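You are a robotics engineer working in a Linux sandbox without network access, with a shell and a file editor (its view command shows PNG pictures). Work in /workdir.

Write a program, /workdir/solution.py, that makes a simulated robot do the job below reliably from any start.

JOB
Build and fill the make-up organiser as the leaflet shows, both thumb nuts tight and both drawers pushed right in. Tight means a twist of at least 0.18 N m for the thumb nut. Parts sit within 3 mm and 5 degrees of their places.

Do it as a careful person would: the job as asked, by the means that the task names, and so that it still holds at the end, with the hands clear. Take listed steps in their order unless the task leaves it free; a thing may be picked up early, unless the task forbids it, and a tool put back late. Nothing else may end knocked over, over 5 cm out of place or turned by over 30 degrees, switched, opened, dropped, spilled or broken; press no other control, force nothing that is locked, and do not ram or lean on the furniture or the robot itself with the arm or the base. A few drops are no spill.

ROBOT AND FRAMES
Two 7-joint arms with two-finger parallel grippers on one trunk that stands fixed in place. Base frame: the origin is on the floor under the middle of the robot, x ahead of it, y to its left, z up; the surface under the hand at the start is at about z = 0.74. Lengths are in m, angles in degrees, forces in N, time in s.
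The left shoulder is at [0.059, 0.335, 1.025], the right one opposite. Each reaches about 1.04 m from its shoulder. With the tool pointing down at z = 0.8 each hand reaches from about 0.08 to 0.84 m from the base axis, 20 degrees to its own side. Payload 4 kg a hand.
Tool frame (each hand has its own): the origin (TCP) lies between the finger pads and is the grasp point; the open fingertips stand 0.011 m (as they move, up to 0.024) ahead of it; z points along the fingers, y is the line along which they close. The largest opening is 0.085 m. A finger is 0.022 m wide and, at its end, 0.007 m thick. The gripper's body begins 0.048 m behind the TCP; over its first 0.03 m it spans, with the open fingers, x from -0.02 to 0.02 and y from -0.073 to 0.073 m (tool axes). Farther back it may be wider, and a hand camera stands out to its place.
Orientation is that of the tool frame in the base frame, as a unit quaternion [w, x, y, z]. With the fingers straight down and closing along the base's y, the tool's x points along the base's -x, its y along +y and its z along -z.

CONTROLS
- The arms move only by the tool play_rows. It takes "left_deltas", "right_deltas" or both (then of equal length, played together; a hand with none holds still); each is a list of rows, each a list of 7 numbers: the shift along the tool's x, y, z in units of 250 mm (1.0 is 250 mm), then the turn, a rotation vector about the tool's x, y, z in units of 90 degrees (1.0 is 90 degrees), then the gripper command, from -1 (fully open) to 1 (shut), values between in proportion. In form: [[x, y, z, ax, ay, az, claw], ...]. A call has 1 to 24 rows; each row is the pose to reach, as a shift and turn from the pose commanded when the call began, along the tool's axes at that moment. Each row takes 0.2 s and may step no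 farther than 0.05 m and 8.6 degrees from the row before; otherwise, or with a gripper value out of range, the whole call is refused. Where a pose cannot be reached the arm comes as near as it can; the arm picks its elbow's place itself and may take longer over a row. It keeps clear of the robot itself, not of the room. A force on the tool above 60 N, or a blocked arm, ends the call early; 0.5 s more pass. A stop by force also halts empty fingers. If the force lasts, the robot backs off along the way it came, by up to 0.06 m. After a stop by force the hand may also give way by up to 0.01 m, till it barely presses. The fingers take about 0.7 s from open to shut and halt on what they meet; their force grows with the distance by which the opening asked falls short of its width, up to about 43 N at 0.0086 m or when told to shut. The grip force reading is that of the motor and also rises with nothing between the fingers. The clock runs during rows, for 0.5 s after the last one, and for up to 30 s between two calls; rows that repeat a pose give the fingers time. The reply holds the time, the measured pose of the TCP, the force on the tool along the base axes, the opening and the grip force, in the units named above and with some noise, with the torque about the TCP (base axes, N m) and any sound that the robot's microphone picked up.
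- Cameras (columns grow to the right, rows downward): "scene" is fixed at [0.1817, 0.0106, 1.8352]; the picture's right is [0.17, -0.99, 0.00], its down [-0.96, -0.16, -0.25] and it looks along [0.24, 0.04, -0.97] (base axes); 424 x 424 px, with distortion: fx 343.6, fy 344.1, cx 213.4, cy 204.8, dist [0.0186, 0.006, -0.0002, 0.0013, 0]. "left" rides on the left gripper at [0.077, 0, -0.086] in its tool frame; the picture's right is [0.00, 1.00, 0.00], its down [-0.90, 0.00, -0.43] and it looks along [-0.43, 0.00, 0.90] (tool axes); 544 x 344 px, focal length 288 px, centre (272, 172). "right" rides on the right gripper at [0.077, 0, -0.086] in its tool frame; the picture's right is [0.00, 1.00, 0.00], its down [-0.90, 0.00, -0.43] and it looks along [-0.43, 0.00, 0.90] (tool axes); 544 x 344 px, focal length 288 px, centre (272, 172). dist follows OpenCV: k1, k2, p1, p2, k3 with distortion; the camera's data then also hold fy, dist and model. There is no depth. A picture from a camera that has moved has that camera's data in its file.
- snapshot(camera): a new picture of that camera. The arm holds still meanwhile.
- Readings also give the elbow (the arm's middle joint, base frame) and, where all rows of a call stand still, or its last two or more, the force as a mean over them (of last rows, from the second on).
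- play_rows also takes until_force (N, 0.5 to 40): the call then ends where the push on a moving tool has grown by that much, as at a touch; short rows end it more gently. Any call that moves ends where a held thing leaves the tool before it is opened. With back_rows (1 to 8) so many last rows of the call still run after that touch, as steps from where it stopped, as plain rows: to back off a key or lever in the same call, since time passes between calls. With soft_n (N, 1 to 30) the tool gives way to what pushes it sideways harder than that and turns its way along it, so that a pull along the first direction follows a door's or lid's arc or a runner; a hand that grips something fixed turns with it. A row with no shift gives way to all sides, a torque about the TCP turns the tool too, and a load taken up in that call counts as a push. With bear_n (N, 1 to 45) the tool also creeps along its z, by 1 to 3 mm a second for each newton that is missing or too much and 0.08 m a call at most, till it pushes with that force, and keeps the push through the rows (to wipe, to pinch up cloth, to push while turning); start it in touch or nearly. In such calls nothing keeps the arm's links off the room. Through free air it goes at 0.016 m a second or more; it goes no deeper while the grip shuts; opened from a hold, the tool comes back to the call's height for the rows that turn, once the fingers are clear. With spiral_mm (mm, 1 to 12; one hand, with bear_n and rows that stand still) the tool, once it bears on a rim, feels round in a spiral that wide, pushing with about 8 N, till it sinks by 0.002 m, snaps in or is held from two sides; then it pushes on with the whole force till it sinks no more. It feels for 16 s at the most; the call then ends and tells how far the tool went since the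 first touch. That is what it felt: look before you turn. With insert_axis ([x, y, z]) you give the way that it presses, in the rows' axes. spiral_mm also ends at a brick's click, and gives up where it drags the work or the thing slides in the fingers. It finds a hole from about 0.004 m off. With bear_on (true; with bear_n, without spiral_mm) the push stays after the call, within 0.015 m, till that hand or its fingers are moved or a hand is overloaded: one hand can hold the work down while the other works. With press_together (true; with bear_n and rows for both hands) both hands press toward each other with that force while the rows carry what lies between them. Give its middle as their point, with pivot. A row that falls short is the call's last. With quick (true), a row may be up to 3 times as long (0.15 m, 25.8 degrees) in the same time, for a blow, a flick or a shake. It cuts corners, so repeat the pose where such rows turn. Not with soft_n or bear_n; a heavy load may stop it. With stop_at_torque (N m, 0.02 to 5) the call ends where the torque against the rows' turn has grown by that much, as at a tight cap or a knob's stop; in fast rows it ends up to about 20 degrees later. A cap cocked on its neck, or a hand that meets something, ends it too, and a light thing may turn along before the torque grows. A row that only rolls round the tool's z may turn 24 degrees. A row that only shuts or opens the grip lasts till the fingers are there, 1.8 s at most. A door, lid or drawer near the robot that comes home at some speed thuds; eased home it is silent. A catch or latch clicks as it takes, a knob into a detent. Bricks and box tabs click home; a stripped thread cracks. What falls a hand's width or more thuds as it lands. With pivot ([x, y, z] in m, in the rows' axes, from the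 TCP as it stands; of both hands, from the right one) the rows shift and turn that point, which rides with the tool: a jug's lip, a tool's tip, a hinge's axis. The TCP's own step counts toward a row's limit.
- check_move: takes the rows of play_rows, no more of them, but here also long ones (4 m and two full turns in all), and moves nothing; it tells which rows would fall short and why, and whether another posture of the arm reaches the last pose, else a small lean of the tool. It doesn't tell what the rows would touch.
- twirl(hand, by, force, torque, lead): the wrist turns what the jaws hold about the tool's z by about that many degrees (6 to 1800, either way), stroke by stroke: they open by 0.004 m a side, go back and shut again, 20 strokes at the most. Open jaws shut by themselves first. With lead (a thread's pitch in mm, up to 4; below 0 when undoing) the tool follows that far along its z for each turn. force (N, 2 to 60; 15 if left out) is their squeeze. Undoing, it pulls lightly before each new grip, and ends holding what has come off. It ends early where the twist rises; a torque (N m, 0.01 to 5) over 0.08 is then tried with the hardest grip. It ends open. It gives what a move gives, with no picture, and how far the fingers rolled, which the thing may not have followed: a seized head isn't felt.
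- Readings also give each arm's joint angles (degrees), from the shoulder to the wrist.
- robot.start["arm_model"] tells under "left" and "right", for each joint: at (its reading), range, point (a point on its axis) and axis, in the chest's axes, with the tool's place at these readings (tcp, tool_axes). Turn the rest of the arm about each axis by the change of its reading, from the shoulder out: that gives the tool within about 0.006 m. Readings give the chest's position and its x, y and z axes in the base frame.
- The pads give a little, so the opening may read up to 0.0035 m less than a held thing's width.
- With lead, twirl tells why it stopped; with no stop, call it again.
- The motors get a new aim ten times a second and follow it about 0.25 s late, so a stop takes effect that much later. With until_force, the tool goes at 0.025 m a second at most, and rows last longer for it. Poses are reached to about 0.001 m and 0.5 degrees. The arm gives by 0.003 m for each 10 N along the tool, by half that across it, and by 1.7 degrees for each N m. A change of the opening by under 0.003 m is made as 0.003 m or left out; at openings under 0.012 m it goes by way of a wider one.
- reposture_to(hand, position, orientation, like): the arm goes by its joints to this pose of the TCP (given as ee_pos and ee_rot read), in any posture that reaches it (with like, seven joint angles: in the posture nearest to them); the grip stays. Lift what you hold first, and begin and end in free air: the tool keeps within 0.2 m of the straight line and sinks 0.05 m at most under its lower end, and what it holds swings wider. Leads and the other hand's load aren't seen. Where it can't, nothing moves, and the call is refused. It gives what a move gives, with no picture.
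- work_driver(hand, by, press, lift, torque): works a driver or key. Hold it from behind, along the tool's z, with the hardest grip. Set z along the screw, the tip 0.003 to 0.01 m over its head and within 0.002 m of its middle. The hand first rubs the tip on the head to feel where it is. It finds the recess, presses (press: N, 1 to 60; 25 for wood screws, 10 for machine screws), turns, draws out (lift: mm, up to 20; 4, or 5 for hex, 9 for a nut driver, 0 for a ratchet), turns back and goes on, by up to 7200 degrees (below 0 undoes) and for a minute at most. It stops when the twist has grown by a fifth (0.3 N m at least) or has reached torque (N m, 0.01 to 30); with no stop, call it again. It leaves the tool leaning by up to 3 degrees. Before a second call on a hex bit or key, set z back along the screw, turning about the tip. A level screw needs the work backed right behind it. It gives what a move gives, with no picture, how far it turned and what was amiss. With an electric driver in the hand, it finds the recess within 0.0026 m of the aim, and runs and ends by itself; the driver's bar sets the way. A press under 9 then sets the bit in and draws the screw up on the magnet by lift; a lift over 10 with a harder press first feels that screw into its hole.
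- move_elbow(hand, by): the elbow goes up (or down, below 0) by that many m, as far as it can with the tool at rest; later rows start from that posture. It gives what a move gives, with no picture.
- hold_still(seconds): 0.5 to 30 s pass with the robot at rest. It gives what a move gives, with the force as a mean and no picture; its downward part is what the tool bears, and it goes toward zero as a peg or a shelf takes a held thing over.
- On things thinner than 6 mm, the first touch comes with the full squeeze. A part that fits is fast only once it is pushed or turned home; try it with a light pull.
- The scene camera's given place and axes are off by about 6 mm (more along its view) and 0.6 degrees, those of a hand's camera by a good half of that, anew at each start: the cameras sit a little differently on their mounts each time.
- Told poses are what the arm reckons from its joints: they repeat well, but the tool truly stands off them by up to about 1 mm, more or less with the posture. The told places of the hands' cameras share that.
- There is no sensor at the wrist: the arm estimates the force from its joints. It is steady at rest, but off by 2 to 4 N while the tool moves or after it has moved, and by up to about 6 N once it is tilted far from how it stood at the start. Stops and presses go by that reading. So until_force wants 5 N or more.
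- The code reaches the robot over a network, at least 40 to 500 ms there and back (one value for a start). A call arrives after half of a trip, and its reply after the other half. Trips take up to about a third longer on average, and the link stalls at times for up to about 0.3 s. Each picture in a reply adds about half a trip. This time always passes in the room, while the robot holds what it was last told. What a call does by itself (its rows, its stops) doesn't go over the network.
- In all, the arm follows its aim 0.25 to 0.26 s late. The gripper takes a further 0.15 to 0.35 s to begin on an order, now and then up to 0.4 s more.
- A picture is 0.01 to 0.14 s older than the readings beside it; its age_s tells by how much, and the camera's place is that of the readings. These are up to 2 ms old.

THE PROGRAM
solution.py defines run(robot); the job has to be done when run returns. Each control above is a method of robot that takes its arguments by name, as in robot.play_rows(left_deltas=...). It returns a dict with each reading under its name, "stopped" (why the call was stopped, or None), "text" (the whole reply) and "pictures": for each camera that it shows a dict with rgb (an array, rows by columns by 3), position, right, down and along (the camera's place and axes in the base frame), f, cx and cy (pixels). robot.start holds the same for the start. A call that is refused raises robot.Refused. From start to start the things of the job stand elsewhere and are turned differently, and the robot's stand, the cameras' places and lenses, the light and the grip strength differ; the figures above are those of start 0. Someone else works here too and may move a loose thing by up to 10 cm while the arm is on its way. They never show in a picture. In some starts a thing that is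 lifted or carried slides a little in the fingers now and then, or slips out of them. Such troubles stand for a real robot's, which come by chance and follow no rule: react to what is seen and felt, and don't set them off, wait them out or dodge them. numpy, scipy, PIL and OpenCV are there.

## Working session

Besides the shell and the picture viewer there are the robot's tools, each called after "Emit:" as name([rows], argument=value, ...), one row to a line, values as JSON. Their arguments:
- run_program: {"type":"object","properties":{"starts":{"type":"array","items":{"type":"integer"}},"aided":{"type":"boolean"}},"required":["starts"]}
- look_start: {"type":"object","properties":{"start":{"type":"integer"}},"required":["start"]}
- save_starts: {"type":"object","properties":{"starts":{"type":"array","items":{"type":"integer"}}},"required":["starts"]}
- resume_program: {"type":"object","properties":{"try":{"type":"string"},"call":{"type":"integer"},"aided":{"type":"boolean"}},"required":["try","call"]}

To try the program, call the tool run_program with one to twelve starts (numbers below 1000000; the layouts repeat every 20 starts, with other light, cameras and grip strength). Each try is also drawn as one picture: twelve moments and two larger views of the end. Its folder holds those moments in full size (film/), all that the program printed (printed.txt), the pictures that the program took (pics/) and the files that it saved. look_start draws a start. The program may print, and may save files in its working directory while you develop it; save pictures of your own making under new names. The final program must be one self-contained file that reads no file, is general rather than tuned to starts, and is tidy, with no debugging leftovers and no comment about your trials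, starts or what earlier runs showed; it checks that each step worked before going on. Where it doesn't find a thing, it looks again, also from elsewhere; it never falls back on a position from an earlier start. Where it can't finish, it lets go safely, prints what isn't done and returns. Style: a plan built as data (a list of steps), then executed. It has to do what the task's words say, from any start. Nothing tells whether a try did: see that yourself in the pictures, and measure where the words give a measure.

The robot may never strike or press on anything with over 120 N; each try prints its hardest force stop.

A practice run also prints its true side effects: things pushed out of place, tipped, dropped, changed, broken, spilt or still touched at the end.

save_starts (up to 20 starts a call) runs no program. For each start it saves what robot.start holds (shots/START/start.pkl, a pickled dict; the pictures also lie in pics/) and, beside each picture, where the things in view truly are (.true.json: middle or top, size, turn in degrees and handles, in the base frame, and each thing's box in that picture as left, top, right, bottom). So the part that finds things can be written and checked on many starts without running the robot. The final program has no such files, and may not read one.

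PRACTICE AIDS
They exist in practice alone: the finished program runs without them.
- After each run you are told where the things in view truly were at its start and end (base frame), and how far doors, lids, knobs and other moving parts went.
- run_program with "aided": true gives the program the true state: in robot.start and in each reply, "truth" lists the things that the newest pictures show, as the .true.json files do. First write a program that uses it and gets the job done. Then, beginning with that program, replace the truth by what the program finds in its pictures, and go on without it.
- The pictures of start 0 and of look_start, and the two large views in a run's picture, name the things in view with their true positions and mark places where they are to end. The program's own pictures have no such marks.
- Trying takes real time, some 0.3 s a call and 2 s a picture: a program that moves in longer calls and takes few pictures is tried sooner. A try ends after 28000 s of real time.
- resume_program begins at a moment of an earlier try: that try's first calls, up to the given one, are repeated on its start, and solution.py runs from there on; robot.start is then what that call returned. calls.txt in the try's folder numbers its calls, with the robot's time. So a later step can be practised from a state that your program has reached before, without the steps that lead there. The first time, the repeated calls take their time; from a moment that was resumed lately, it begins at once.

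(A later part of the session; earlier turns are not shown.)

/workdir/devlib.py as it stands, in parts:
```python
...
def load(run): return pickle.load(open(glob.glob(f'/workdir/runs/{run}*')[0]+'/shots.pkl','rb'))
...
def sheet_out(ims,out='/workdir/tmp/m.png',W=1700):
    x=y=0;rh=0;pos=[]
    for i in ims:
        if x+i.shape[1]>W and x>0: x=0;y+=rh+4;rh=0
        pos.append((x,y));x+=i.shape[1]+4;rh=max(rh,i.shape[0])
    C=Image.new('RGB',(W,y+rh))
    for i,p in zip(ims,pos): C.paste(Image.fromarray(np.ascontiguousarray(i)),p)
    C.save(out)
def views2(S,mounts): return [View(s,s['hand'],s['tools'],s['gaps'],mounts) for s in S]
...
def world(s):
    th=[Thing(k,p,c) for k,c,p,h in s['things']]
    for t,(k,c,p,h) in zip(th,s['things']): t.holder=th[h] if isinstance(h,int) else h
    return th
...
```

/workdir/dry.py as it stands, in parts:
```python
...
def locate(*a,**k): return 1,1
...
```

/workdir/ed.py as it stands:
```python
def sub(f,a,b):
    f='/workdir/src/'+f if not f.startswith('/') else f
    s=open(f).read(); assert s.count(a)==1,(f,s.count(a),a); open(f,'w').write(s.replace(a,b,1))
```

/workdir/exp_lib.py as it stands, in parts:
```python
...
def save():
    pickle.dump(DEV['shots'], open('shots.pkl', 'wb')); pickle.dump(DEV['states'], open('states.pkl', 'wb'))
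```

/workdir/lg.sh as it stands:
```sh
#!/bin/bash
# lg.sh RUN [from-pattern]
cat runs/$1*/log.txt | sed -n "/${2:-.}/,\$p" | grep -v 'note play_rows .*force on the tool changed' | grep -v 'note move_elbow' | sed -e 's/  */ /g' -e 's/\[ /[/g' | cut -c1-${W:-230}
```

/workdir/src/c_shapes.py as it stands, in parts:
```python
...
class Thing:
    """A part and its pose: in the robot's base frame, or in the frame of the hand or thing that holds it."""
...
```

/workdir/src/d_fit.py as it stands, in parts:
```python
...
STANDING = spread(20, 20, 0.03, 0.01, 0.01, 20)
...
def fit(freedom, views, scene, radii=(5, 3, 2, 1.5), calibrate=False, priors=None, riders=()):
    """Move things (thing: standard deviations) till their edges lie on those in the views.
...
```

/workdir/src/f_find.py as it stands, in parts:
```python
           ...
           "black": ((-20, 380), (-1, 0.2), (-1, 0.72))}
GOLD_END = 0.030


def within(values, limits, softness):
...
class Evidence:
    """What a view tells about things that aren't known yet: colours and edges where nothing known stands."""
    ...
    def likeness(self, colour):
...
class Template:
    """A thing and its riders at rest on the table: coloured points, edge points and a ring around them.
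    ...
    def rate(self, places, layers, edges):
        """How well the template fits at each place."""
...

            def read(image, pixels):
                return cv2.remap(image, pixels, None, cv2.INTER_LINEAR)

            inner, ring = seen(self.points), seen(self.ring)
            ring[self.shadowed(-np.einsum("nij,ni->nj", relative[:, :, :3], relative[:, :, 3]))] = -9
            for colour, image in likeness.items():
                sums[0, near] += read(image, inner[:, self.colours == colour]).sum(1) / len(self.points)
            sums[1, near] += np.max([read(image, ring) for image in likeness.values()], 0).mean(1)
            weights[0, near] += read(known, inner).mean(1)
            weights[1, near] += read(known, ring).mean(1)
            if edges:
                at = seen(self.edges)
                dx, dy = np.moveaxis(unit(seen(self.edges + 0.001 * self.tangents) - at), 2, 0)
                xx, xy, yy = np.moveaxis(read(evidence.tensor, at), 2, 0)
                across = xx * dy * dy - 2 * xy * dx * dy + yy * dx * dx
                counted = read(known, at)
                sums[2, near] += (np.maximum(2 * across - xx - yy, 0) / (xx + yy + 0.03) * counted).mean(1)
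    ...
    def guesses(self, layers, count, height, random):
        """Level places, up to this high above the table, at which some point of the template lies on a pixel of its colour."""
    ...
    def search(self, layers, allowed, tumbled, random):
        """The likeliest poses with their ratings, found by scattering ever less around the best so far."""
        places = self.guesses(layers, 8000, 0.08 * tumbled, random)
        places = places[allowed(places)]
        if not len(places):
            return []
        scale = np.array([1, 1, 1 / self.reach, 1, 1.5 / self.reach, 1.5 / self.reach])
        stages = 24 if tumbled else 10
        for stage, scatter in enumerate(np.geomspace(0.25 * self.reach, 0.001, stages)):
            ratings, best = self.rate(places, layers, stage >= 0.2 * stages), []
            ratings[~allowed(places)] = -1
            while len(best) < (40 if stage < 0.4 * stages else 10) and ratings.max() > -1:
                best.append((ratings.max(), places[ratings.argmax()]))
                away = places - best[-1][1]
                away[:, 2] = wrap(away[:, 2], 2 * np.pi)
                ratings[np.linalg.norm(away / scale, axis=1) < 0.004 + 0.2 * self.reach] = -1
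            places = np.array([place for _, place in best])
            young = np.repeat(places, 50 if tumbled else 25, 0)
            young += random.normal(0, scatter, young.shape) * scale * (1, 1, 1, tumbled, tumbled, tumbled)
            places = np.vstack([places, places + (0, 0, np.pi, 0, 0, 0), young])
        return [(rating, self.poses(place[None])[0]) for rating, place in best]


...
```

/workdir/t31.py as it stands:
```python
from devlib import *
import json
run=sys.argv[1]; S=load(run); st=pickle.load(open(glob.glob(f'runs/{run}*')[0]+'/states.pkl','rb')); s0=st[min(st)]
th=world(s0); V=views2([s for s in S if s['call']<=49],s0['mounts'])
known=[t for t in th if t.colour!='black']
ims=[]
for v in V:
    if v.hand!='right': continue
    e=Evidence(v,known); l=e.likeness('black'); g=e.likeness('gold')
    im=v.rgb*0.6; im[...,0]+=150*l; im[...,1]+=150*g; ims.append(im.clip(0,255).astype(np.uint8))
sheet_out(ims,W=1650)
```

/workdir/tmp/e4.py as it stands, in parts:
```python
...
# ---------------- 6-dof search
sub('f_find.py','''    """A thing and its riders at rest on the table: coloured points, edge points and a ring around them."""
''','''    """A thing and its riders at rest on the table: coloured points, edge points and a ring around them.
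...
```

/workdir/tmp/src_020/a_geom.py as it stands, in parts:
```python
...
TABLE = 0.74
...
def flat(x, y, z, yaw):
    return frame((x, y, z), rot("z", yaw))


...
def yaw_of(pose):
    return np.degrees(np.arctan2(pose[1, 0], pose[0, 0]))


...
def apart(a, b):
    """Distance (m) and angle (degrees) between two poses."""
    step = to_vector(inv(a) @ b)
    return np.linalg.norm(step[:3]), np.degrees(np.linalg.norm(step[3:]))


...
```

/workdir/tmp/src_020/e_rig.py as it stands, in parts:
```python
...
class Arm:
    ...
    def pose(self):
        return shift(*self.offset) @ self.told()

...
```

```bash
cd /workdir && cat > t33.py <<'E'
from devlib import *
import json
def truth(n):
    T=json.load(open(f'shots/{n}/pics/000_scene.true.json')); return T['things']
for run in sys.argv[1:]:
    n=int(run.split('start')[1]); S=load(run); st=pickle.load(open(f'runs/{run}/states.pkl','rb')); s0=st[min(st)]
    th=world(s0); S=[s for s in S if s['things'] and s['things'][0][0]=='unknown']; V=views2(S,s0['mounts'])
    known=[t for t in th if t.colour!='black']
    L=[t for t in truth(n) if t['name']=='lipstick']; L=max(L,key=lambda t:min(np.linalg.norm(o.pose[:2,3]-t['centre'][:2]) for o in known if o.kind=='lipstick'))
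    t=Thing('lipstick',flat(*L['centre'][:2],TABLE,L['yaw']),'black'); share=fit({t:STANDING},V,known+[t],(4,2.5,1.5))[t]
    tp=Template(t,[],np.eye(4),np.random.default_rng(0)); ev=[Evidence(v,known) for v in V]; layers=[(e,{c:e.likeness(c) for c in ('black','gold')}) for e in ev]
    pl=np.array([[*t.pose[:2,3],np.radians(yaw_of(t.pose)),0,0,0]])
    t2=Thing('lipstick',np.eye(4),'black'); r=locate(t2,[],[np.eye(4)],V,known,within_reach)
    print(run,len(V),'true share %.2f'%share,'rate',tp.rate(pl,layers,False),tp.rate(pl,layers,True),'found',np.round(r,2),'off %.0f'%(1000*apart(t.pose,t2.pose)[0]),flush=True)
E
OMP_NUM_THREADS=1 python t33.py $(cd runs; ls -d 021_start{14,8,2,3,4,9,11,13} 020_* 019_*)
```

```text
019_start1 12 true share 0.95 rate [0.355] [0.25] found [0.3  0.96] off 0
019_start6 12 true share 0.91 rate [0.499] [0.361] found [0.42 0.91] off 0
020_start12 12 true share 0.93 rate [0.556] [0.425] found [0.5  0.92] off 0
020_start15 12 true share 0.92 rate [0.453] [0.33] found [0.36 0.93] off 0
020_start17 12 true share 0.80 rate [0.299] [0.194] found [0.22 0.79] off 0
020_start2 12 true share 0.92 rate [0.572] [0.446] found [0.46 0.93] off 0
020_start6 12 true share 0.90 rate [0.486] [0.348] found [0.41 0.9 ] off 0
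020_start7 12 true share 0.91 rate [0.385] [0.293] found [0.35 0.91] off 0
021_start11 12 true share 0.95 rate [0.436] [0.331] found [0.37 0.95] off 0
021_start13 12 true share 0.95 rate [0.416] [0.303] found [0.32 0.95] off 0
021_start14 12 true share 0.91 rate [0.106] [0.069] found [0.17 0.44] off 627
021_start2 12 true share 0.92 rate [0.577] [0.445] found [0.46 0.92] off 0
021_start3 12 true share 0.79 rate [0.401] [0.279] found [0.33 0.79] off 0
021_start4 12 true share 0.94 rate [0.319] [0.254] found [0.33 0.94] off 0
021_start8 12 true share 0.84 rate [0.076] [0.046] found [0.13 0.36] off 435
021_start9 12 true share 0.92 rate [0.403] [0.288] found [0.32 0.95] off 0
```

```bash
cd /workdir && OMP_NUM_THREADS=1 python t31.py 021_start8 && cp tmp/m.png tmp/m1.png && python - <<'E'
from devlib import *
S=load('021_start8'); S=[s for s in S if s['things'] and s['things'][0][0]=='unknown' and s['hand']=='right']
sheet_out([s['rgb'] for s in S],W=1650)
a=Image.open('tmp/m1.png');b=Image.open('tmp/m.png');c=Image.new('RGB',(a.width,a.height+b.height));c.paste(a,(0,0));c.paste(b,(0,a.height));c.save('tmp/m.png')
E
```

```text
(no output)
```

View /workdir/tmp/m.png

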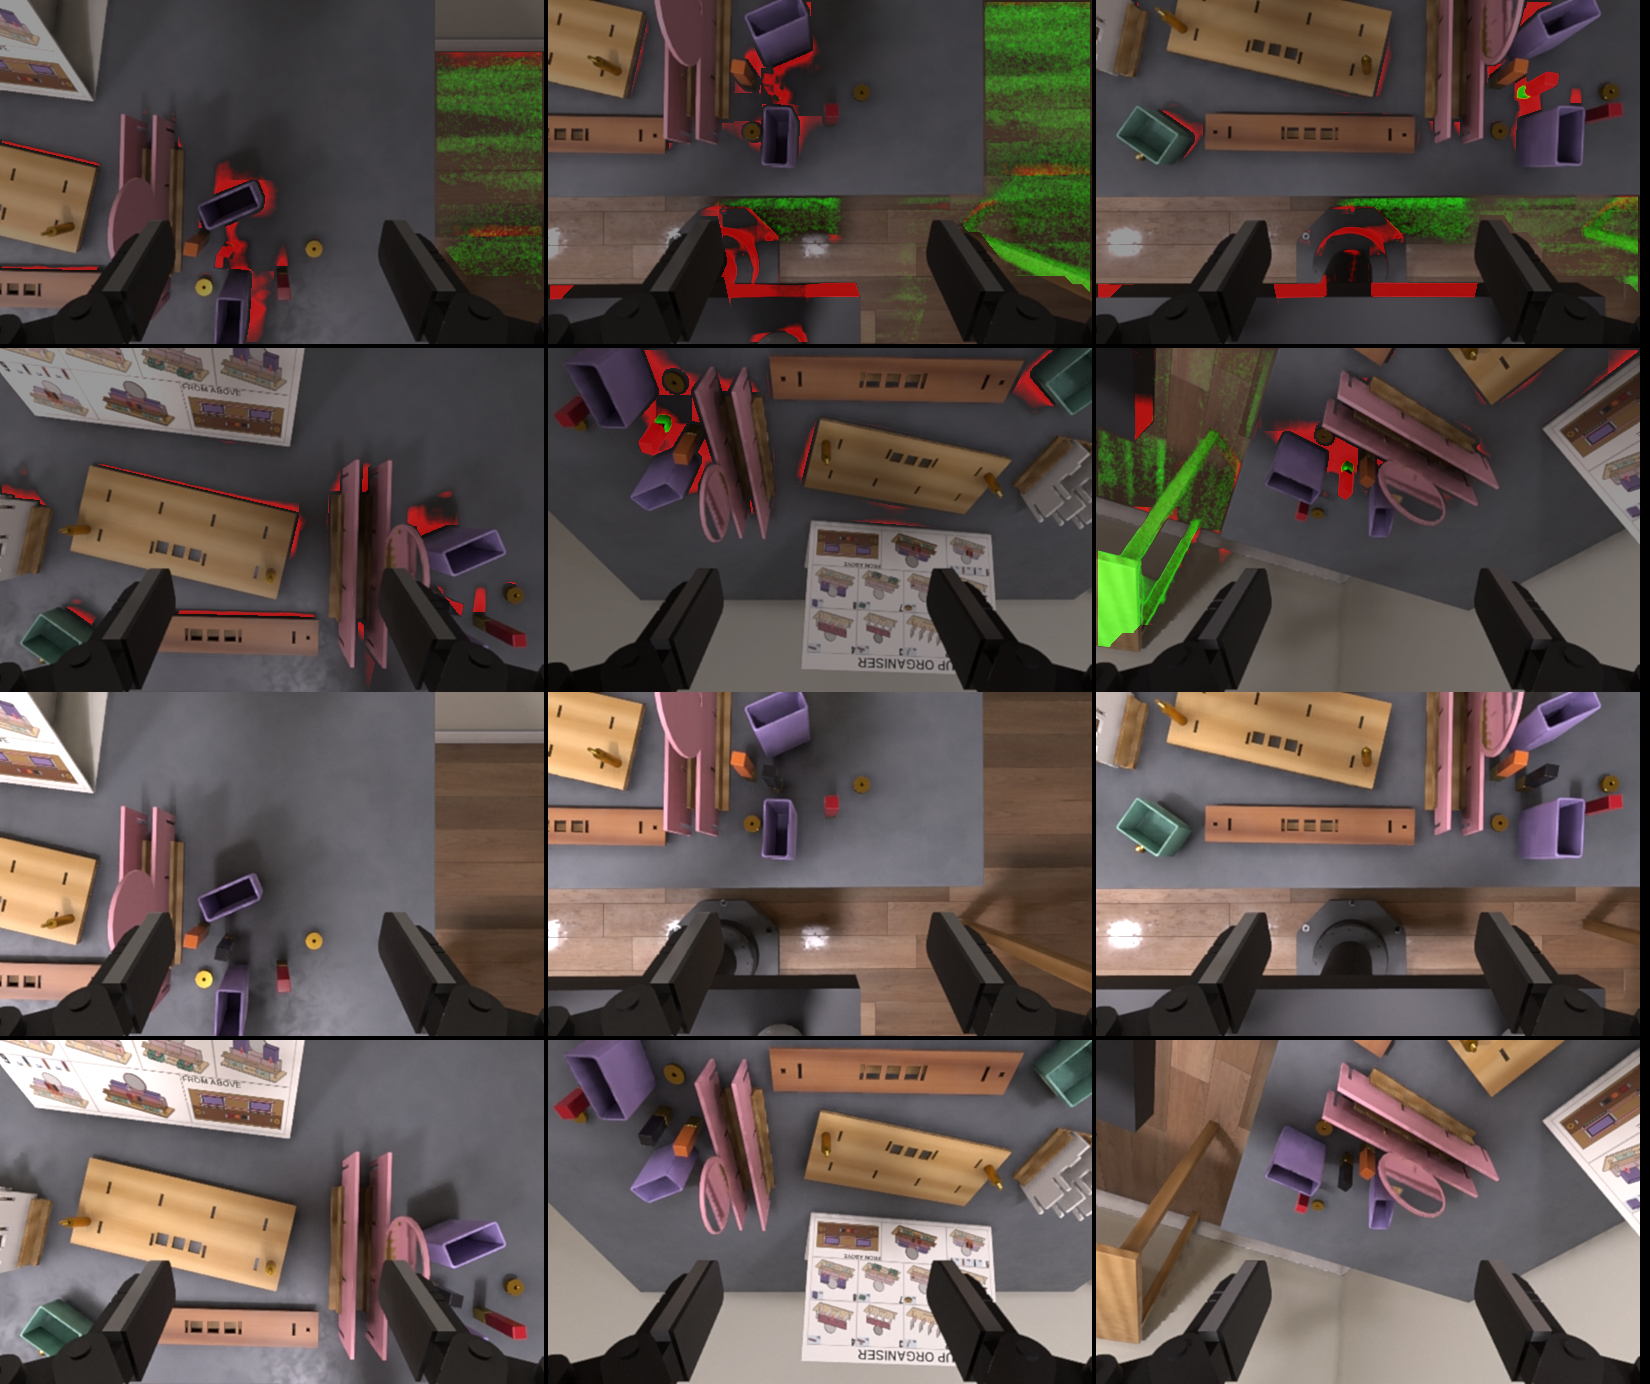

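```bash
cd /workdir && cp -r src tmp/src_021 && python - <<'E'
from ed import sub
sub('f_find.py','''            sums[1, near] += np.max([read(image, ring) for image in likeness.values()], 0).mean(1)
''','''            sums[1, near] += np.max([read(image, ring) * (SHADOWY if colour == "black" else 1)
                                     for colour, image in likeness.items()], 0).mean(1)
''')
sub('f_find.py','''GOLD_END = 0.030
''','''GOLD_END = 0.030
SHADOWY = 0.25
''')
sub('f_find.py','''        places = self.guesses(layers, 8000, 0.08 * tumbled, random)
        places = places[allowed(places)]
''','''        places = self.guesses(layers, 40000, 0.08 * tumbled, random)
        places = random.permutation(places[allowed(places)])[:8000]
''')
E
OMP_NUM_THREADS=1 python t33.py $(cd runs; ls -d 021_start{14,8,2,3,4,9,11,13} 020_* 019_*)
```

```text
019_start1 12 true share 0.95 rate [0.465] [0.328] found [0.38 0.95] off 0
019_start6 12 true share 0.91 rate [0.613] [0.443] found [0.49 0.9 ] off 0
020_start12 12 true share 0.93 rate [0.608] [0.465] found [0.53 0.93] off 0
020_start15 12 true share 0.92 rate [0.551] [0.401] found [0.42 0.94] off 0
020_start17 12 true share 0.80 rate [0.497] [0.322] found [0.35 0.8 ] off 0
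020_start2 12 true share 0.92 rate [0.621] [0.484] found [0.5  0.92] off 0
020_start6 12 true share 0.90 rate [0.613] [0.438] found [0.48 0.9 ] off 0
020_start7 12 true share 0.91 rate [0.448] [0.341] found [0.4  0.91] off 0
021_start11 12 true share 0.95 rate [0.522] [0.397] found [0.43 0.95] off 0
021_start13 12 true share 0.95 rate [0.527] [0.383] found [0.39 0.94] off 0
021_start14 12 true share 0.91 rate [0.494] [0.32] found [0.36 0.91] off 0
021_start2 12 true share 0.92 rate [0.628] [0.485] found [0.5  0.92] off 0
021_start3 12 true share 0.79 rate [0.536] [0.372] found [0.41 0.79] off 0
021_start4 12 true share 0.94 rate [0.515] [0.411] found [0.44 0.94] off 0
021_start8 12 true share 0.84 rate [0.458] [0.279] found [0.33 0.84] off 0
021_start9 12 true share 0.92 rate [0.577] [0.413] found [0.44 0.94] off 0
```

```bash
cd /workdir && for d in runs/01[1-9]* runs/02*; do grep -H -B3 -A1 'left the tool' $d/calls.log 2>/dev/null | grep -v hold_still | sed -e "s/\[.stopped.*//" -e 's/F\[.*M\[[^]]*\]//' -e 's/q\[.*\] stopped/ stopped/' -e 's/q\[.*//' -e 's/runs.//; s/.calls.log//' | cut -c1-170; done
```

```text
020_start15-376 885.1 play_rows right {'right_deltas': 9, 'until_force': 8} p[737.3, -373.7, 765.7]  g0.0425/0.0 
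020_start15-379 888.9 play_rows right {'right_deltas': 1} p[737.0, -374.0, 766.0]  g0.0255/20.6 
020_start15:380 890.3 play_rows right {'right_deltas': 3} p[737.0, -373.8, 795.8]  g0.0/16.1  stopped in row 3 (right hand): the held thing left the tool; the commanded p
020_start15-381 891.4 play_rows right {'right_deltas': 1} p[737.2, -374.2, 826.1]  g0.0/15.7 
--
020_start15-624 1568.9 play_rows right {'right_deltas': 1} p[561.2, -515.0, 845.9]  g0.0363/20.7 
020_start15-625 1570.2 play_rows right {'right_deltas': 3} p[560.6, -514.8, 876.3]  g0.0363/20.5 
020_start15:628 1575.0 play_rows right {'right_deltas': 18} p[603.5, -260.5, 985.4]  g0.0/16.3  stopped in row 12 (right hand): the held thing left the tool; the commande
020_start15-629 1575.9 play_rows right {'right_deltas': 1} p[603.4, -260.1, 1015.4]  g0.0/16.5 
--
020_start15-651 1618.5 play_rows right {'right_deltas': 1} p[585.7, -349.2, 788.7]  g0.0363/20.7 
020_start15-652 1619.8 play_rows right {'right_deltas': 3} p[585.7, -349.2, 819.2]  g0.0363/20.7 
020_start15:655 1624.1 play_rows right {'right_deltas': 20} p[585.3, -349.5, 977.2]  g0.0167/1.8  stopped in row 7 (right hand): the held thing left the tool; the command
020_start15-656 1625.0 play_rows right {'right_deltas': 1} p[584.9, -349.7, 1007.1]  g0.0/17.1 
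021_start3-532 1164.0 play_rows right {'right_deltas': 9, 'until_force': 8} p[403.5, -458.3, 846.3]  g0.0504/0.0 
021_start3-535 1166.7 play_rows right {'right_deltas': 1} p[403.5, -458.3, 846.7]  g0.0367/40.0 
021_start3:536 1167.9 play_rows right {'right_deltas': 3} p[403.0, -458.4, 876.9]  g0.0/26.8  stopped in row 3 (right hand): the held thing left the tool; the commanded p
021_start9-89 192.2 play_rows left {'left_deltas': 3} p[582.8, 429.0, 852.7]  g0.0189/0.1 
021_start9-90 193.5 play_rows left {'left_deltas': 1} p[583.5, 428.8, 854.2]  g0.0/19.1 
021_start9:92 196.1 play_rows left {'left_deltas': 2} p[583.0, 429.1, 882.6]  g0.0/22.5  stopped in row 2 (left hand): the held thing left the tool; the commanded pose is
021_start9-93 199.0 play_rows left {'left_deltas': 10} p[386.8, 582.0, 1109.6]  g0.0/23.0 
```

```bash
cd /workdir && for r in 020_start15 020_start17 021_start3 021_start2; do echo == $r; grep -E 'measure|grasp|slide\?' runs/$r/log.txt | sed -e 's/  */ /g' -e 's/\[ /[/g' | awk '/grasp/{print; n=0} /slide\?/{print}' | cut -c1-120 | sed -e 's/err.*gap/gap/' | head -50; done
```

```text
== 020_start15
82| grasp left wall gap 0.0048 5 [0. -38.12 40.02 -122.05 122.05 10.68]
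99| grasp right wall gap 0.0048 5 [0. 51.49 67.59 116.4 116.4 -20.53]
129| grasp left wall gap 0.0048 5 [0. 48. 68.21 127.28 127.28 0. ]
159| grasp left wall gap 0.0048 5 [0. 28. 68.21 127.28 -127.28 0. ]
187| grasp left wall gap 0.0048 5 [0. 28. 68.21 127.28 -127.28 0. ]
216| grasp right mirror gap 0.0053 5 [-25. 0. 161.21 0. 180. 0. ]
250| grasp right divider gap 0.0048 5 [-73.77 0. 68.06 0. 170. 0. ]
259| slide? 0.73 0.9 [-0.32 0.12 0.8 -0.25 1.25 -0.06]
282| grasp right deck gap 0.0568 57 [-162.53 0. 16.83 0. 170. 0. ]
331| grasp right nut gap 0.0255 26 [0. 0. 26.83 142.8 109.58 0. ]
379| grasp right nut gap 0.0255 26 [0. 0. 26.83 23.49 178.46 0. ]
402| grasp right nut gap 0.026 26 [0. 0. 26.83 109.58 -142.8 -0. ]
425| grasp left nut gap 0.026 26 [0. 0. 26.83 68.88 -166.3 -0. ]
477| grasp left drawer gap 0.0147 15 [0. -42. 36.27 127.28 127.28 0. ]
480| slide? 0.75 0.79 [-0.03 -0.02 0.11 -0.11 0.02 -0.01]
501| grasp right drawer gap 0.0029 3 [-38.2 -10.04 41.93 122.05 -122.05 10.68]
527| slide? 0.75 0.71 [-1.2 -0.35 1.04 0.1 0.72 0.58]
552| grasp left drawer gap 0.0147 15 [0. -42. 36.27 127.28 127.28 0. ]
574| grasp left drawer gap 0.0029 3 [38.2 -10.04 41.93 122.05 -122.05 10.68]
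624| grasp right cup gap 0.0363 36 [0. 0. 106.96 0. 180. 0. ]
651| grasp right cup gap 0.0363 36 [-10.26 0. 103.23 0. 140. 0. ]
654| slide? 0.75 0.76 [1.36 -0.31 -0.41 0.12 2.11 -0.11]
678| grasp right cup gap 0.0363 36 [-10.26 0. 103.23 0. 140. 0. ]
681| slide? 0.46 0.88 [2.43 -0.14 -2.49 -0.51 1.87 0.27]
692| slide? 0.77 0.86 [0. -0.03 -0.95 0.27 -0.93 0.08]
710| grasp right cup gap 0.0781 78 [0. 5.71 94.3 90.73 90.73 -52.38]
733| grasp left cup gap 0.0363 36 [0. 0. 106.96 0. 180. 0. ]
761| grasp right lipstick gap 0.0185 18 [0. 0. 88.2 0. 180. 0. ]
791| grasp right lipstick gap 0.0185 18 [-2.47 0. 87.99 0. 170. 0. ]
819| grasp right lipstick gap 0.0185 18 [0. -2.47 87.99 -122.05 -122.05 -10.68]
== 020_start17
85| grasp left wall gap 0.0048 5 [0. 28. 68.21 127.28 127.28 0. ]
111| grasp left wall gap 0.0048 5 [0. 28. 68.21 127.28 127.28 0. ]
124| slide? 0.75 0.73 [0.54 0. -1.2 0.01 -0.14 -0.01]
138| grasp left wall gap 0.0048 5 [0. 28. 68.21 127.28 127.28 0. ]
165| grasp left wall gap 0.0048 5 [0. 28. 68.21 127.28 127.28 0. ]
198| grasp right mirror gap 0.0051 5 [-25. 0. 161.21 0. 180. 0. ]
230| grasp right divider gap 0.0048 5 [-73.77 0. 68.06 0. 170. 0. ]
263| grasp left deck gap 0.0567 57 [-162.53 0. 16.83 0. 170. 0. ]
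272| slide? 0.8 0.74 [1.64 0.1 4.16 -0.05 -6.18 0.24]
276| slide? 0.65 0.76 [6.1 0.05 -1.56 -0.07 -10.96 0.24]
280| slide? 0.64 0.81 [-2.29 0.09 3.75 -0.3 -2.13 0.49]
284| slide? 0.59 0.85 [-2.33 -0.15 -1.14 -0.11 0.04 0.3 ]
293| slide? 0.72 0.86 [0.66 0.04 -0.39 -0.41 -0.61 0.33]
318| grasp right deck gap 0.0567 57 [162.53 0. 16.83 -0. -170. -0. ]
354| slide? 0.75 0.84 [-0.32 -0.15 0.65 -0.86 -0.32 -0.04]
370| grasp right nut gap 0.0255 26 [0. 0. 26.83 23.49 178.46 0. ]
420| grasp right nut gap 0.0255 26 [-7.3 0. 29.05 0. 160. -0. ]
426| slide? 0.63 0.76 [-0.79 0.09 2.09 -0. -1.21 -0.04]
438| grasp right nut gap 0.0249 26 [0. 0. 26.83 46.59 173.87 0. ]
450| slide? 0.77 0.84 [0.76 0.02 -0.5 -0.08 -2.28 -0.01]
485| grasp left drawer gap 0.0147 15 [0. -44.01 38.61 119.27 119.27 -15.7 ]
494| slide? 0.67 0.69 [0.12 -0.13 0.15 -0.22 0.33 -0. ]
535| grasp left drawer gap 0.0147 15 [0. -48.47 36.68 -119.27 119.27 15.7 ]
546| slide? 0.68 0.7 [0.65 0.31 -2.44 -0.03 0.63 -0.17]
562| slide? 0.7 0.67 [0.94 0.1 -1.27 -0.09 -0.12 -0.09]
583| grasp right cup gap 0.0363 36 [0. 0. 106.96 180. -0. 0. ]
586| slide? 0.64 0.62 [-0.14 -0.11 0.25 -0.12 0.04 0.14]
615| grasp right cup gap 0.0363 36 [0. 0. 106.96 0. 180. 0. ]
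618| slide? 0.73 0.76 [-0.1 -0.1 0.28 -0.12 0.01 0.14]
643| grasp right lipstick gap 0.0183 18 [0. 0. 88.2 180. -0. 0. ]
653| slide? 0.76 0.89 [0.57 0.02 -0.92 -0.12 0.31 0.13]
675| grasp left lipstick gap 0.0183 18 [0. 0. 88.2 127.28 127.28 0. ]
703| grasp right lipstick gap 0.0189 18 [2.47 0. 87.99 179.32 0. -15.69]
== 021_start3
83| grasp left wall gap 0.0047 5 [0. 28. 68.21 127.28 127.28 0. ]
109| grasp left wall gap 0.0047 5 [0. 28. 68.21 127.28 127.28 0. ]
136| grasp left wall gap 0.0047 5 [0. 25.71 76.01 -122.05 -122.05 -10.68]
163| grasp left wall gap 0.0047 5 [0. 26.23 68.06 -122.05 -122.05 -10.68]
193| grasp right mirror gap 0.0047 5 [26.6 0. 161.07 -0. -170. -0. ]
203| slide? 0.39 0.87 [1.54 -0.21 6.57 -0.1 -3.2 -0.11]
225| grasp right divider gap 0.0047 5 [-73.77 0. 68.06 0. 170. 0. ]
262| grasp left deck gap 0.0572 57 [164.98 0. 16.18 177.27 0. -31.26]
309| grasp right nut gap 0.0256 26 [0. 0. 26.83 46.59 -173.87 -0. ]
362| grasp right nut gap 0.0259 26 [0. 0. 26.83 46.59 -173.87 -0. ]
409| grasp left drawer gap 0.0148 15 [0. -42. 36.27 127.28 127.28 0. ]
412| slide? 0.48 0.81 [-0.05 -0.34 0.28 0.11 -1.06 -0.02]
418| slide? 0.69 0.85 [-1.76 0.1 1.92 0.09 3.56 -0.2 ]
456| grasp left drawer gap 0.0148 15 [0. -42. 36.27 127.28 127.28 0. ]
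503| grasp right cup gap 0.0364 36 [-2.77 0. 106.72 0. 170. 0. ]
535| grasp right cup gap 0.0367 36 [0. 0. 106.96 180. -0. 0. ]
560| grasp right cup gap 0.0364 36 [0. 0. 106.96 180. -0. 0. ]
589| grasp right lipstick gap 0.0184 18 [0. 0. 88.2 127.28 127.28 0. ]
618| grasp right lipstick gap 0.0187 18 [0. 0. 88.2 127.28 -127.28 0. ]
644| grasp right lipstick gap 0.0184 18 [0. 0. 88.2 127.28 127.28 0. ]
== 021_start2
85| grasp left wall gap 0.0048 5 [0. 28. 68.21 127.28 127.28 0. ]
111| grasp left wall gap 0.0048 5 [0. 28. 68.21 127.28 127.28 0. ]
138| grasp left wall gap 0.0048 5 [0. 28. 68.21 127.28 127.28 0. ]
166| grasp left wall gap 0.0048 5 [0. 28. 68.21 127.28 127.28 0. ]
197| grasp right mirror gap 0.0048 5 [26.6 0. 161.07 -0. -170. -0. ]
229| grasp right divider gap 0.0048 5 [-73.77 0. 68.06 0. 170. 0. ]
262| grasp left deck gap 0.0568 57 [164.98 0. 16.18 177.27 0. -31.26]
310| grasp left nut gap 0.0248 26 [0. 0. 26.83 90. 155.88 0. ]
359| grasp right nut gap 0.0259 26 [0. 0. 26.83 109.58 142.8 0. ]
409| grasp left drawer gap 0.0147 15 [0. -42. 36.27 127.28 127.28 0. ]
412| slide? 0.47 0.69 [-1.57 -0.65 1.34 0.21 -2.43 -0.27]
422| slide? 0.64 0.86 [1.04 -0.27 2.03 -0.05 3.18 0.03]
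458| grasp left drawer gap 0.0147 15 [0. -42. 36.27 127.28 127.28 0. ]
461| slide? 0.55 0.7 [-1.65 -0.37 3. -0.03 2.36 0.4 ]
507| grasp right cup gap 0.0365 36 [-2.77 0. 106.72 0. 170. 0. ]
538| grasp right cup gap 0.0365 36 [0. 0. 106.96 0. 180. 0. ]
567| grasp right lipstick gap 0.0189 18 [0. -2.47 87.99 -122.05 -122.05 -10.68]
597| grasp right lipstick gap 0.0189 18 [0. 0. 88.2 0. 180. 0. ]
630| grasp right lipstick gap 0.0189 18 [0. 0. 88.2 0. 180. 0. ]
```

```bash
cd /workdir && W=150 ./lg.sh 021_start11 "DROP wall" | grep -v 'head pan' | head -120
```

```text
173| !! DROP wall [500.78 361.76 905.43 0.3 0.27 -92.18]
174| !! trouble dropped on purpose
174| == checkpoint trouble clock 317.3 real 205
175| doubt wall white
188| below 0.39 [-2.9 -0.48 -95.11 0.65 1.08 -0.32]
188| located False 0.28 0.39 [538.72 432.91 742.5 -43.67 82.11 43.67]
188| located True 0.5 0.9 [532.01 436.24 775.93 -112.64 -33.4 -77.73]
188| refind wall [532.01 436.24 775.93 -112.64 -33.4 -77.73] moved [-74.29 28.57 -129.78 -47.89 -92.76 -15.96]
192| refit wall 0.93 [-0.06 -0.1 -0.7 -0.09 0.03 0.07]
196| refit wall 0.96 [0.04 0.04 -0.12 0.05 -0.03 -0. ]
197| grasp left wall err [0.09 0.07 0.15 -0.01 0.14 0.2 ] gap 0.0748 75 [13.64 7. 37.5 69.28 -69.28 -69.28]
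200| measure wall 1 0.91 held [0.18 -0.16 -0.17 -0.02 0.25 0.11] 0.0748
203| measure wall 1 0.89 held [0.09 -0.02 -0.26 -0.09 0.14 -0.05] 0.0748
207| refit wall 0.88 [0.31 0.49 0.34 0.34 -0.06 -0.23]
211| refit wall 0.89 [0.52 -0.1 0.81 -0.31 -0.01 0.21]
212| grasp right wall err [-0.4 0.13 0.29 0.2 0.53 -0.23] gap 0.0048 5 [0. 51.49 67.59 116.4 -116.4 20.53]
217| slide? 0.78 0.92 [2.55 0.09 -0.34 -0.19 7.16 0.32]
217| measure wall 1 0.92 held [2.81 0.2 -0.35 -0.03 7.23 0.09] 0.0048
217| == checkpoint held wall 4 clock 393.7 real 244
223| base 0.91 [-0.59 0.56 0.3 -0.04 0.21 -0.12]
223| slide? 0.56 0.95 [-0.83 -0.03 -3.11 -0.03 -6.87 -0.02]
223| measure wall 2 0.95 held [0.08 0.23 0.6 0.1 0.42 -0.04] 0.0048
224| advance [0. 0. 13.] [0.65 0.01 11.99 0.2 -0.04 -0.01] [0.0, -0.8, 0.2]
227| base 0.89 [0.04 0.33 0.14 0.03 0.04 -0.01]
227| measure wall 2 0.97 held [0.15 0.35 0.48 0.11 0.34 -0.23] 0.0048
228| advance [0. 0. -1.] [-0.14 0.29 0.58 0.34 -0.04 0.2 ] [2.0, -1.8, 4.0]
230| == checkpoint let go wall 4 clock 416.9 real 261
233| base 0.9 [-0.13 0.07 0.15 -0.02 -0.01 0.04]
233| inspect wall 4 0.95 0 [-0.87 -0.01 -0.07 0.07 0.14 0.18]
233| == checkpoint mirror panel clock 418.1 real 263
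239| refit mirror 0.99 [0.88 -0.38 -0.02 -0.14 0. -0.05]
243| refit mirror 0.97 [-0.52 0.3 -0.1 0.05 -0.01 0.21]
244| grasp left mirror err [0.46 0.6 -0.35 -0.04 0.11 -0.28] gap 0.0048 5 [26.6 0. 161.07 -0. -170. -0. ]
247| measure mirror 1 1.0 held [0.51 0.28 -1.65 0.02 1.04 -0.17] 0.0048
247| == checkpoint held mirror panel clock 441.8 real 271
249| !! DROP mirror [521.3 20.35 893.9 -0.51 -0.48 -136.03]
250| !! trouble dropped on purpose
250| == checkpoint trouble clock 447.3 real 273
251| doubt mirror pink
264| below 0.22 [0.68 -1.61 -19.22 -0.18 0.06 0.42]
264| located False 0.16 0.25 [481.44 -9.25 742.5 66.54 73.39 73.39]
264| located True 0.55 0.91 [519.46 -45.13 828.54 22.54 -112.14 -119.47]
264| refind mirror [519.46 -45.13 828.54 22.54 -112.14 -119.47] moved [46.17 45.97 -65.63 85.47 -15.71 -19.43]
267| refit mirror 0.68 [-0.08 -0.32 0.1 0.05 0.11 0.01]
271| refit mirror 0.89 [0.21 -0.11 0.07 0.01 -0.03 -0.07]
272| grasp left mirror err [-0.22 -0.06 0.37 -0.16 -0. -0.02] gap 0.0748 75 [-72. 13.64 37.5 -0. -127.28 127.28]
275| measure mirror 1 0.92 held [-0.59 -0.14 0.8 -0.1 0.32 -0.14] 0.0748
279| measure mirror 1 0.95 held [-0.46 0.08 0.98 0.04 -0.22 -0.1 ] 0.0748
283| refit mirror 1.0 [-0.29 0.92 -0.33 0.1 0.26 -0.29]
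287| refit mirror 0.99 [0.52 0.62 -0.87 0.21 -0.42 -0.12]
288| grasp right mirror err [0.71 0.17 0.89 -0.06 -0.79 0.14] gap 0.0052 5 [26.6 0. 161.07 -0. -170. -0. ]
294| measure mirror 1 0.95 held [0.03 -0.01 1.21 0.11 -0.84 -0.14] 0.0048
294| == checkpoint held mirror panel clock 525.6 real 312
300| base 0.86 [-0.42 0.16 -0.52 -0.05 -0.18 0. ]
300| measure mirror 2 0.95 held [0.55 -0.05 -0.91 0.06 -0.61 -0.03] 0.0048
301| advance [0. 0. 80.] [0.2 0.18 80.13 -0.05 -0.08 -0.24] [-0.2, 0.6, 1.7]
304| base 0.86 [0.16 -0.01 0.53 -0.02 -0.02 0.01]
304| measure mirror 2 0.94 held [1.04 0.05 -1.66 0.1 -0.7 -0.03] 0.0048
305| advance [0. 0. 43.] [0. -1.06 42.97 -0.17 -0.15 0.23] [1.4, -1.9, 2.2]
308| base 0.86 [-0.12 0. -0.17 0.01 -0.01 -0. ]
308| measure mirror 2 0.85 held [0.53 0.13 -2.13 0.37 -0.55 -0.12] 0.0048
309| advance [0. 0. -1.] stopped [-1.98 -0.8 35.16 -0.21 0.27 0.18] [-0.3, 0.5, 2.2]
310| spiral [-2.58 -0.38 34.4 0.31 0.95 0.86] [0.3, 6.1, 10.2]
314| base 0.68 [0.11 -0.12 0.28 0.03 -0.07 0.07]
314| measure mirror 2 0.89 held [2.53 0.01 -1.62 0.13 -3.07 0.07] 0.0048
315| advance [0. 0. -1.] stopped [-0.26 -0.05 33.53 -0.01 -0.14 -0.1 ] [0.1, 1.1, 1.4]
316| spiral [-0.61 -0.28 32.7 0.39 0.2 0.67] [2.0, 5.4, 10.1]
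320| base 0.69 [-0.15 0.03 -0.23 0.03 0.02 -0.05]
320| measure mirror 2 0.87 held [3.29 -0.14 -1.15 -0.2 -4.71 -0.15] 0.0052
321| advance [0. 0. -1.] stopped [0.57 0.1 33.51 0.15 -0.12 0.3 ] [1.7, 2.1, 0.8]
322| spiral [0.18 0.97 32.63 -0.06 0.11 0.66] [0.6, 2.9, 8.4]
326| base 0.7 [0.24 0.42 -0.1 -0.01 -0.07 0.14]
326| measure mirror 2 0.89 held [-0.31 -0.32 0.46 0.38 -4.29 0.07] 0.0048
327| advance [0. 0. -1.] stopped [2.61 -1.19 30.07 -0.5 -0.31 -0.02] [1.0, 0.0, 2.7]
328| spiral [1.75 0.34 28.42 -0.46 0.03 -0.93] [-0.9, 3.8, 8.1]
332| base 0.65 [-0.13 -0.37 0.33 0.02 -0.03 -0.16]
332| measure mirror 2 0.89 held [0.48 -0.25 0.39 0.34 -4.58 0. ] 0.0048
333| advance [0. 0. -1.] stopped [2.99 0.41 28.87 -0.33 -0.22 0.16] [-1.0, 0.6, 1.4]
334| spiral [3.22 0.97 28.14 0.11 -0.04 1.08] [-1.5, 4.9, 9.3]
338| base 0.66 [-0.35 0.36 0.56 -0.02 -0.06 0.25]
338| slide? 0.8 0.91 [5.61 0.23 -2.06 0.04 -2.36 -0.07]
338| measure mirror 2 0.91 held [7.49 0.14 -3.08 0.37 -6.83 0.15] 0.0052
339| advance [0. 0. -1.] stopped [0.26 -0.42 33.11 -0.02 -0.13 -0.17] [1.1, 0.7, 3.4]
340| spiral [-1.79 0.28 31.76 0.18 0.28 1.85] [-1.4, 2.5, 9.2]
343| !! trouble the mirror panel doesn't go in
343| == checkpoint trouble clock 693.7 real 434
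344| == checkpoint held mirror panel clock 695.4 real 435
345| short right [-3.17 -0.2 3.66 -0.03 -0.52 -0.49] [38.2, 40.6, -1.9, 57.9, -10.4, 70.2, 48.6]
350| base 0.66 [0.87 -0.19 -0.53 0.02 0.13 -0.28]
350| no slide 0.81 0.84 [-0.22 -0.13 -0.38 0.29 0.13 -0.09]
350| measure mirror 2 0.81 held [7.14 -0.05 -2.73 0.25 -7.77 -0.07] 0.0048
351| advance [0. 0. 80.] [-0.22 0.24 79.6 0.02 -0.06 -0.35] [0.1, -1.9, 1.0]
354| base 0.68 [-0.27 -0.13 -0.21 0.03 0. 0.11]
354| slide? 0.82 0.91 [0.32 0.04 0.66 -0.46 -0.3 0.19]
354| measure mirror 2 0.91 held [7.47 -0.1 -2.27 0.09 -7.88 -0.03] 0.0048
355| advance [0. 0. 43.] [0.49 0.33 42.99 0.07 -0.28 -0.1 ] [0.0, 1.3, 2.4]
358| base 0.72 [0.22 0.4 0.5 -0.02 0.01 0.01]
358| measure mirror 2 0.88 held [7.04 -0.11 -3.49 0.03 -7.92 -0. ] 0.0048
359| advance [0. 0. -1.] stopped [0.3 0.26 40.04 0.15 -0.34 -0.14] [2.1, -1.1, 1.6]
360| spiral [-0.81 0.19 39.36 0.3 0.58 -0.5 ] [0.9, -1.4, 10.3]
361| short right [-2.44 0.4 3.3 0.23 -0.02 -0.38] [35.3, 41.1, -5.4, 67.3, -11.0, 58.9, 50.3]
365| base 0.61 [-0.22 -0.1 -0.37 0.01 -0.03 -0.08]
365| measure mirror 2 0.89 held [7.96 -0.25 -2.16 -0.18 -10.13 -0.05] 0.0048
366| advance [0. 0. -1.] stopped [-0.66 0.3 38.87 0.17 0.02 -0.03] [0.7, -1.4, 1.9]
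367| spiral [-3.72 0.12 37.96 0.25 0.67 0.61] [0.3, -2.4, 9.6]
371| base 0.66 [-0.36 -0.2 0.41 -0.04 -0.01 0.24]
371| measure mirror 2 0.9 held [7.77 -0.16 -4.83 -0.14 -12.01 -0.09] 0.0048
372| advance [0. 0. -1.] stopped [0.47 0.01 39.3 -0.39 -0.31 0.02] [0.2, 0.0, 5.3]
373| note play_rows right stopped in row 3 (right hand): it sank and bears again, or is held from two sides; the commanded pose is now the measured on
373| spiral [3.25 -0.64 2.07 -0.33 -1.55 0.44] [-0.5, 0.1, 3.3]
375| == checkpoint let go mirror panel clock 779.3 real 503
378| base 0.74 [0.1 0.18 -0.33 0.04 -0.1 -0.25]
378| inspect mirror panel 0.76 0.91 [1.84 -0.49 0.98 -0.06 -1.23 0.63]
382| base 0.59 [-1.39 -1.7 -0.73 -0.08 0.04 0.36]
382| inspect mirror panel 0.55 0.86 [1.17 0.13 3.74 -0.07 -1.13 0.01]
385| base 0.69 [1.85 1.19 0.1 -0.03 -0.07 -0.19]
385| inspect mirror panel 0.51 0.84 [0.92 -0.05 3.9 0.43 -0.98 0.76]
385| doubt mirror pink
385| !! trouble the mirror panel doesn't sit in its place
385| == checkpoint trouble clock 796.6 real 513
```

View /workdir/runs/021_start11/film.png

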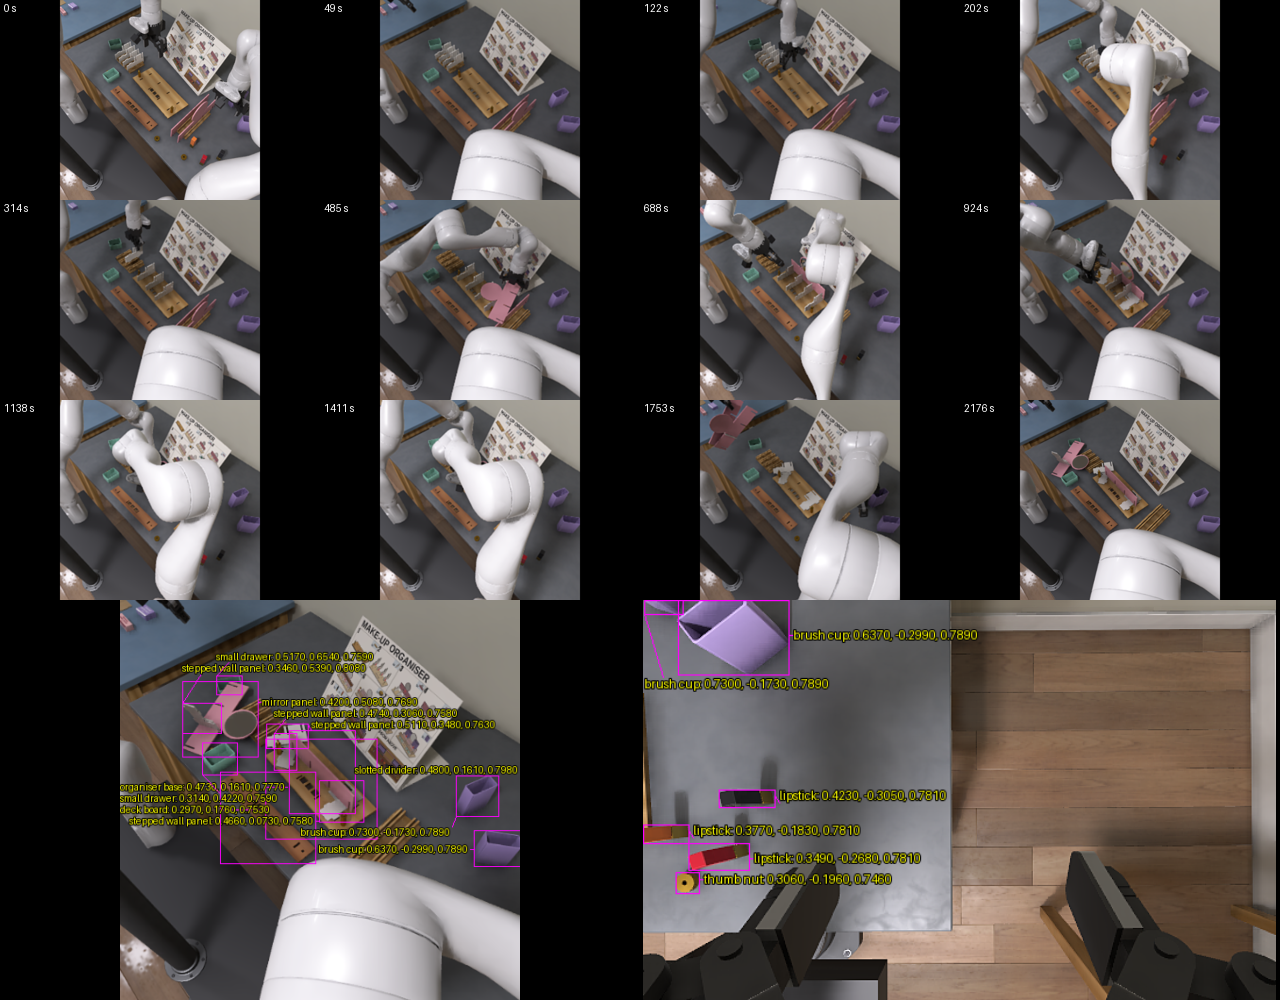

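```bash
cd /workdir && python vw.py 021_start11 257:raw 299:base:2 313:base:2 377:base:2 381:base:2 384:base:2
```

```text
(no output)
```

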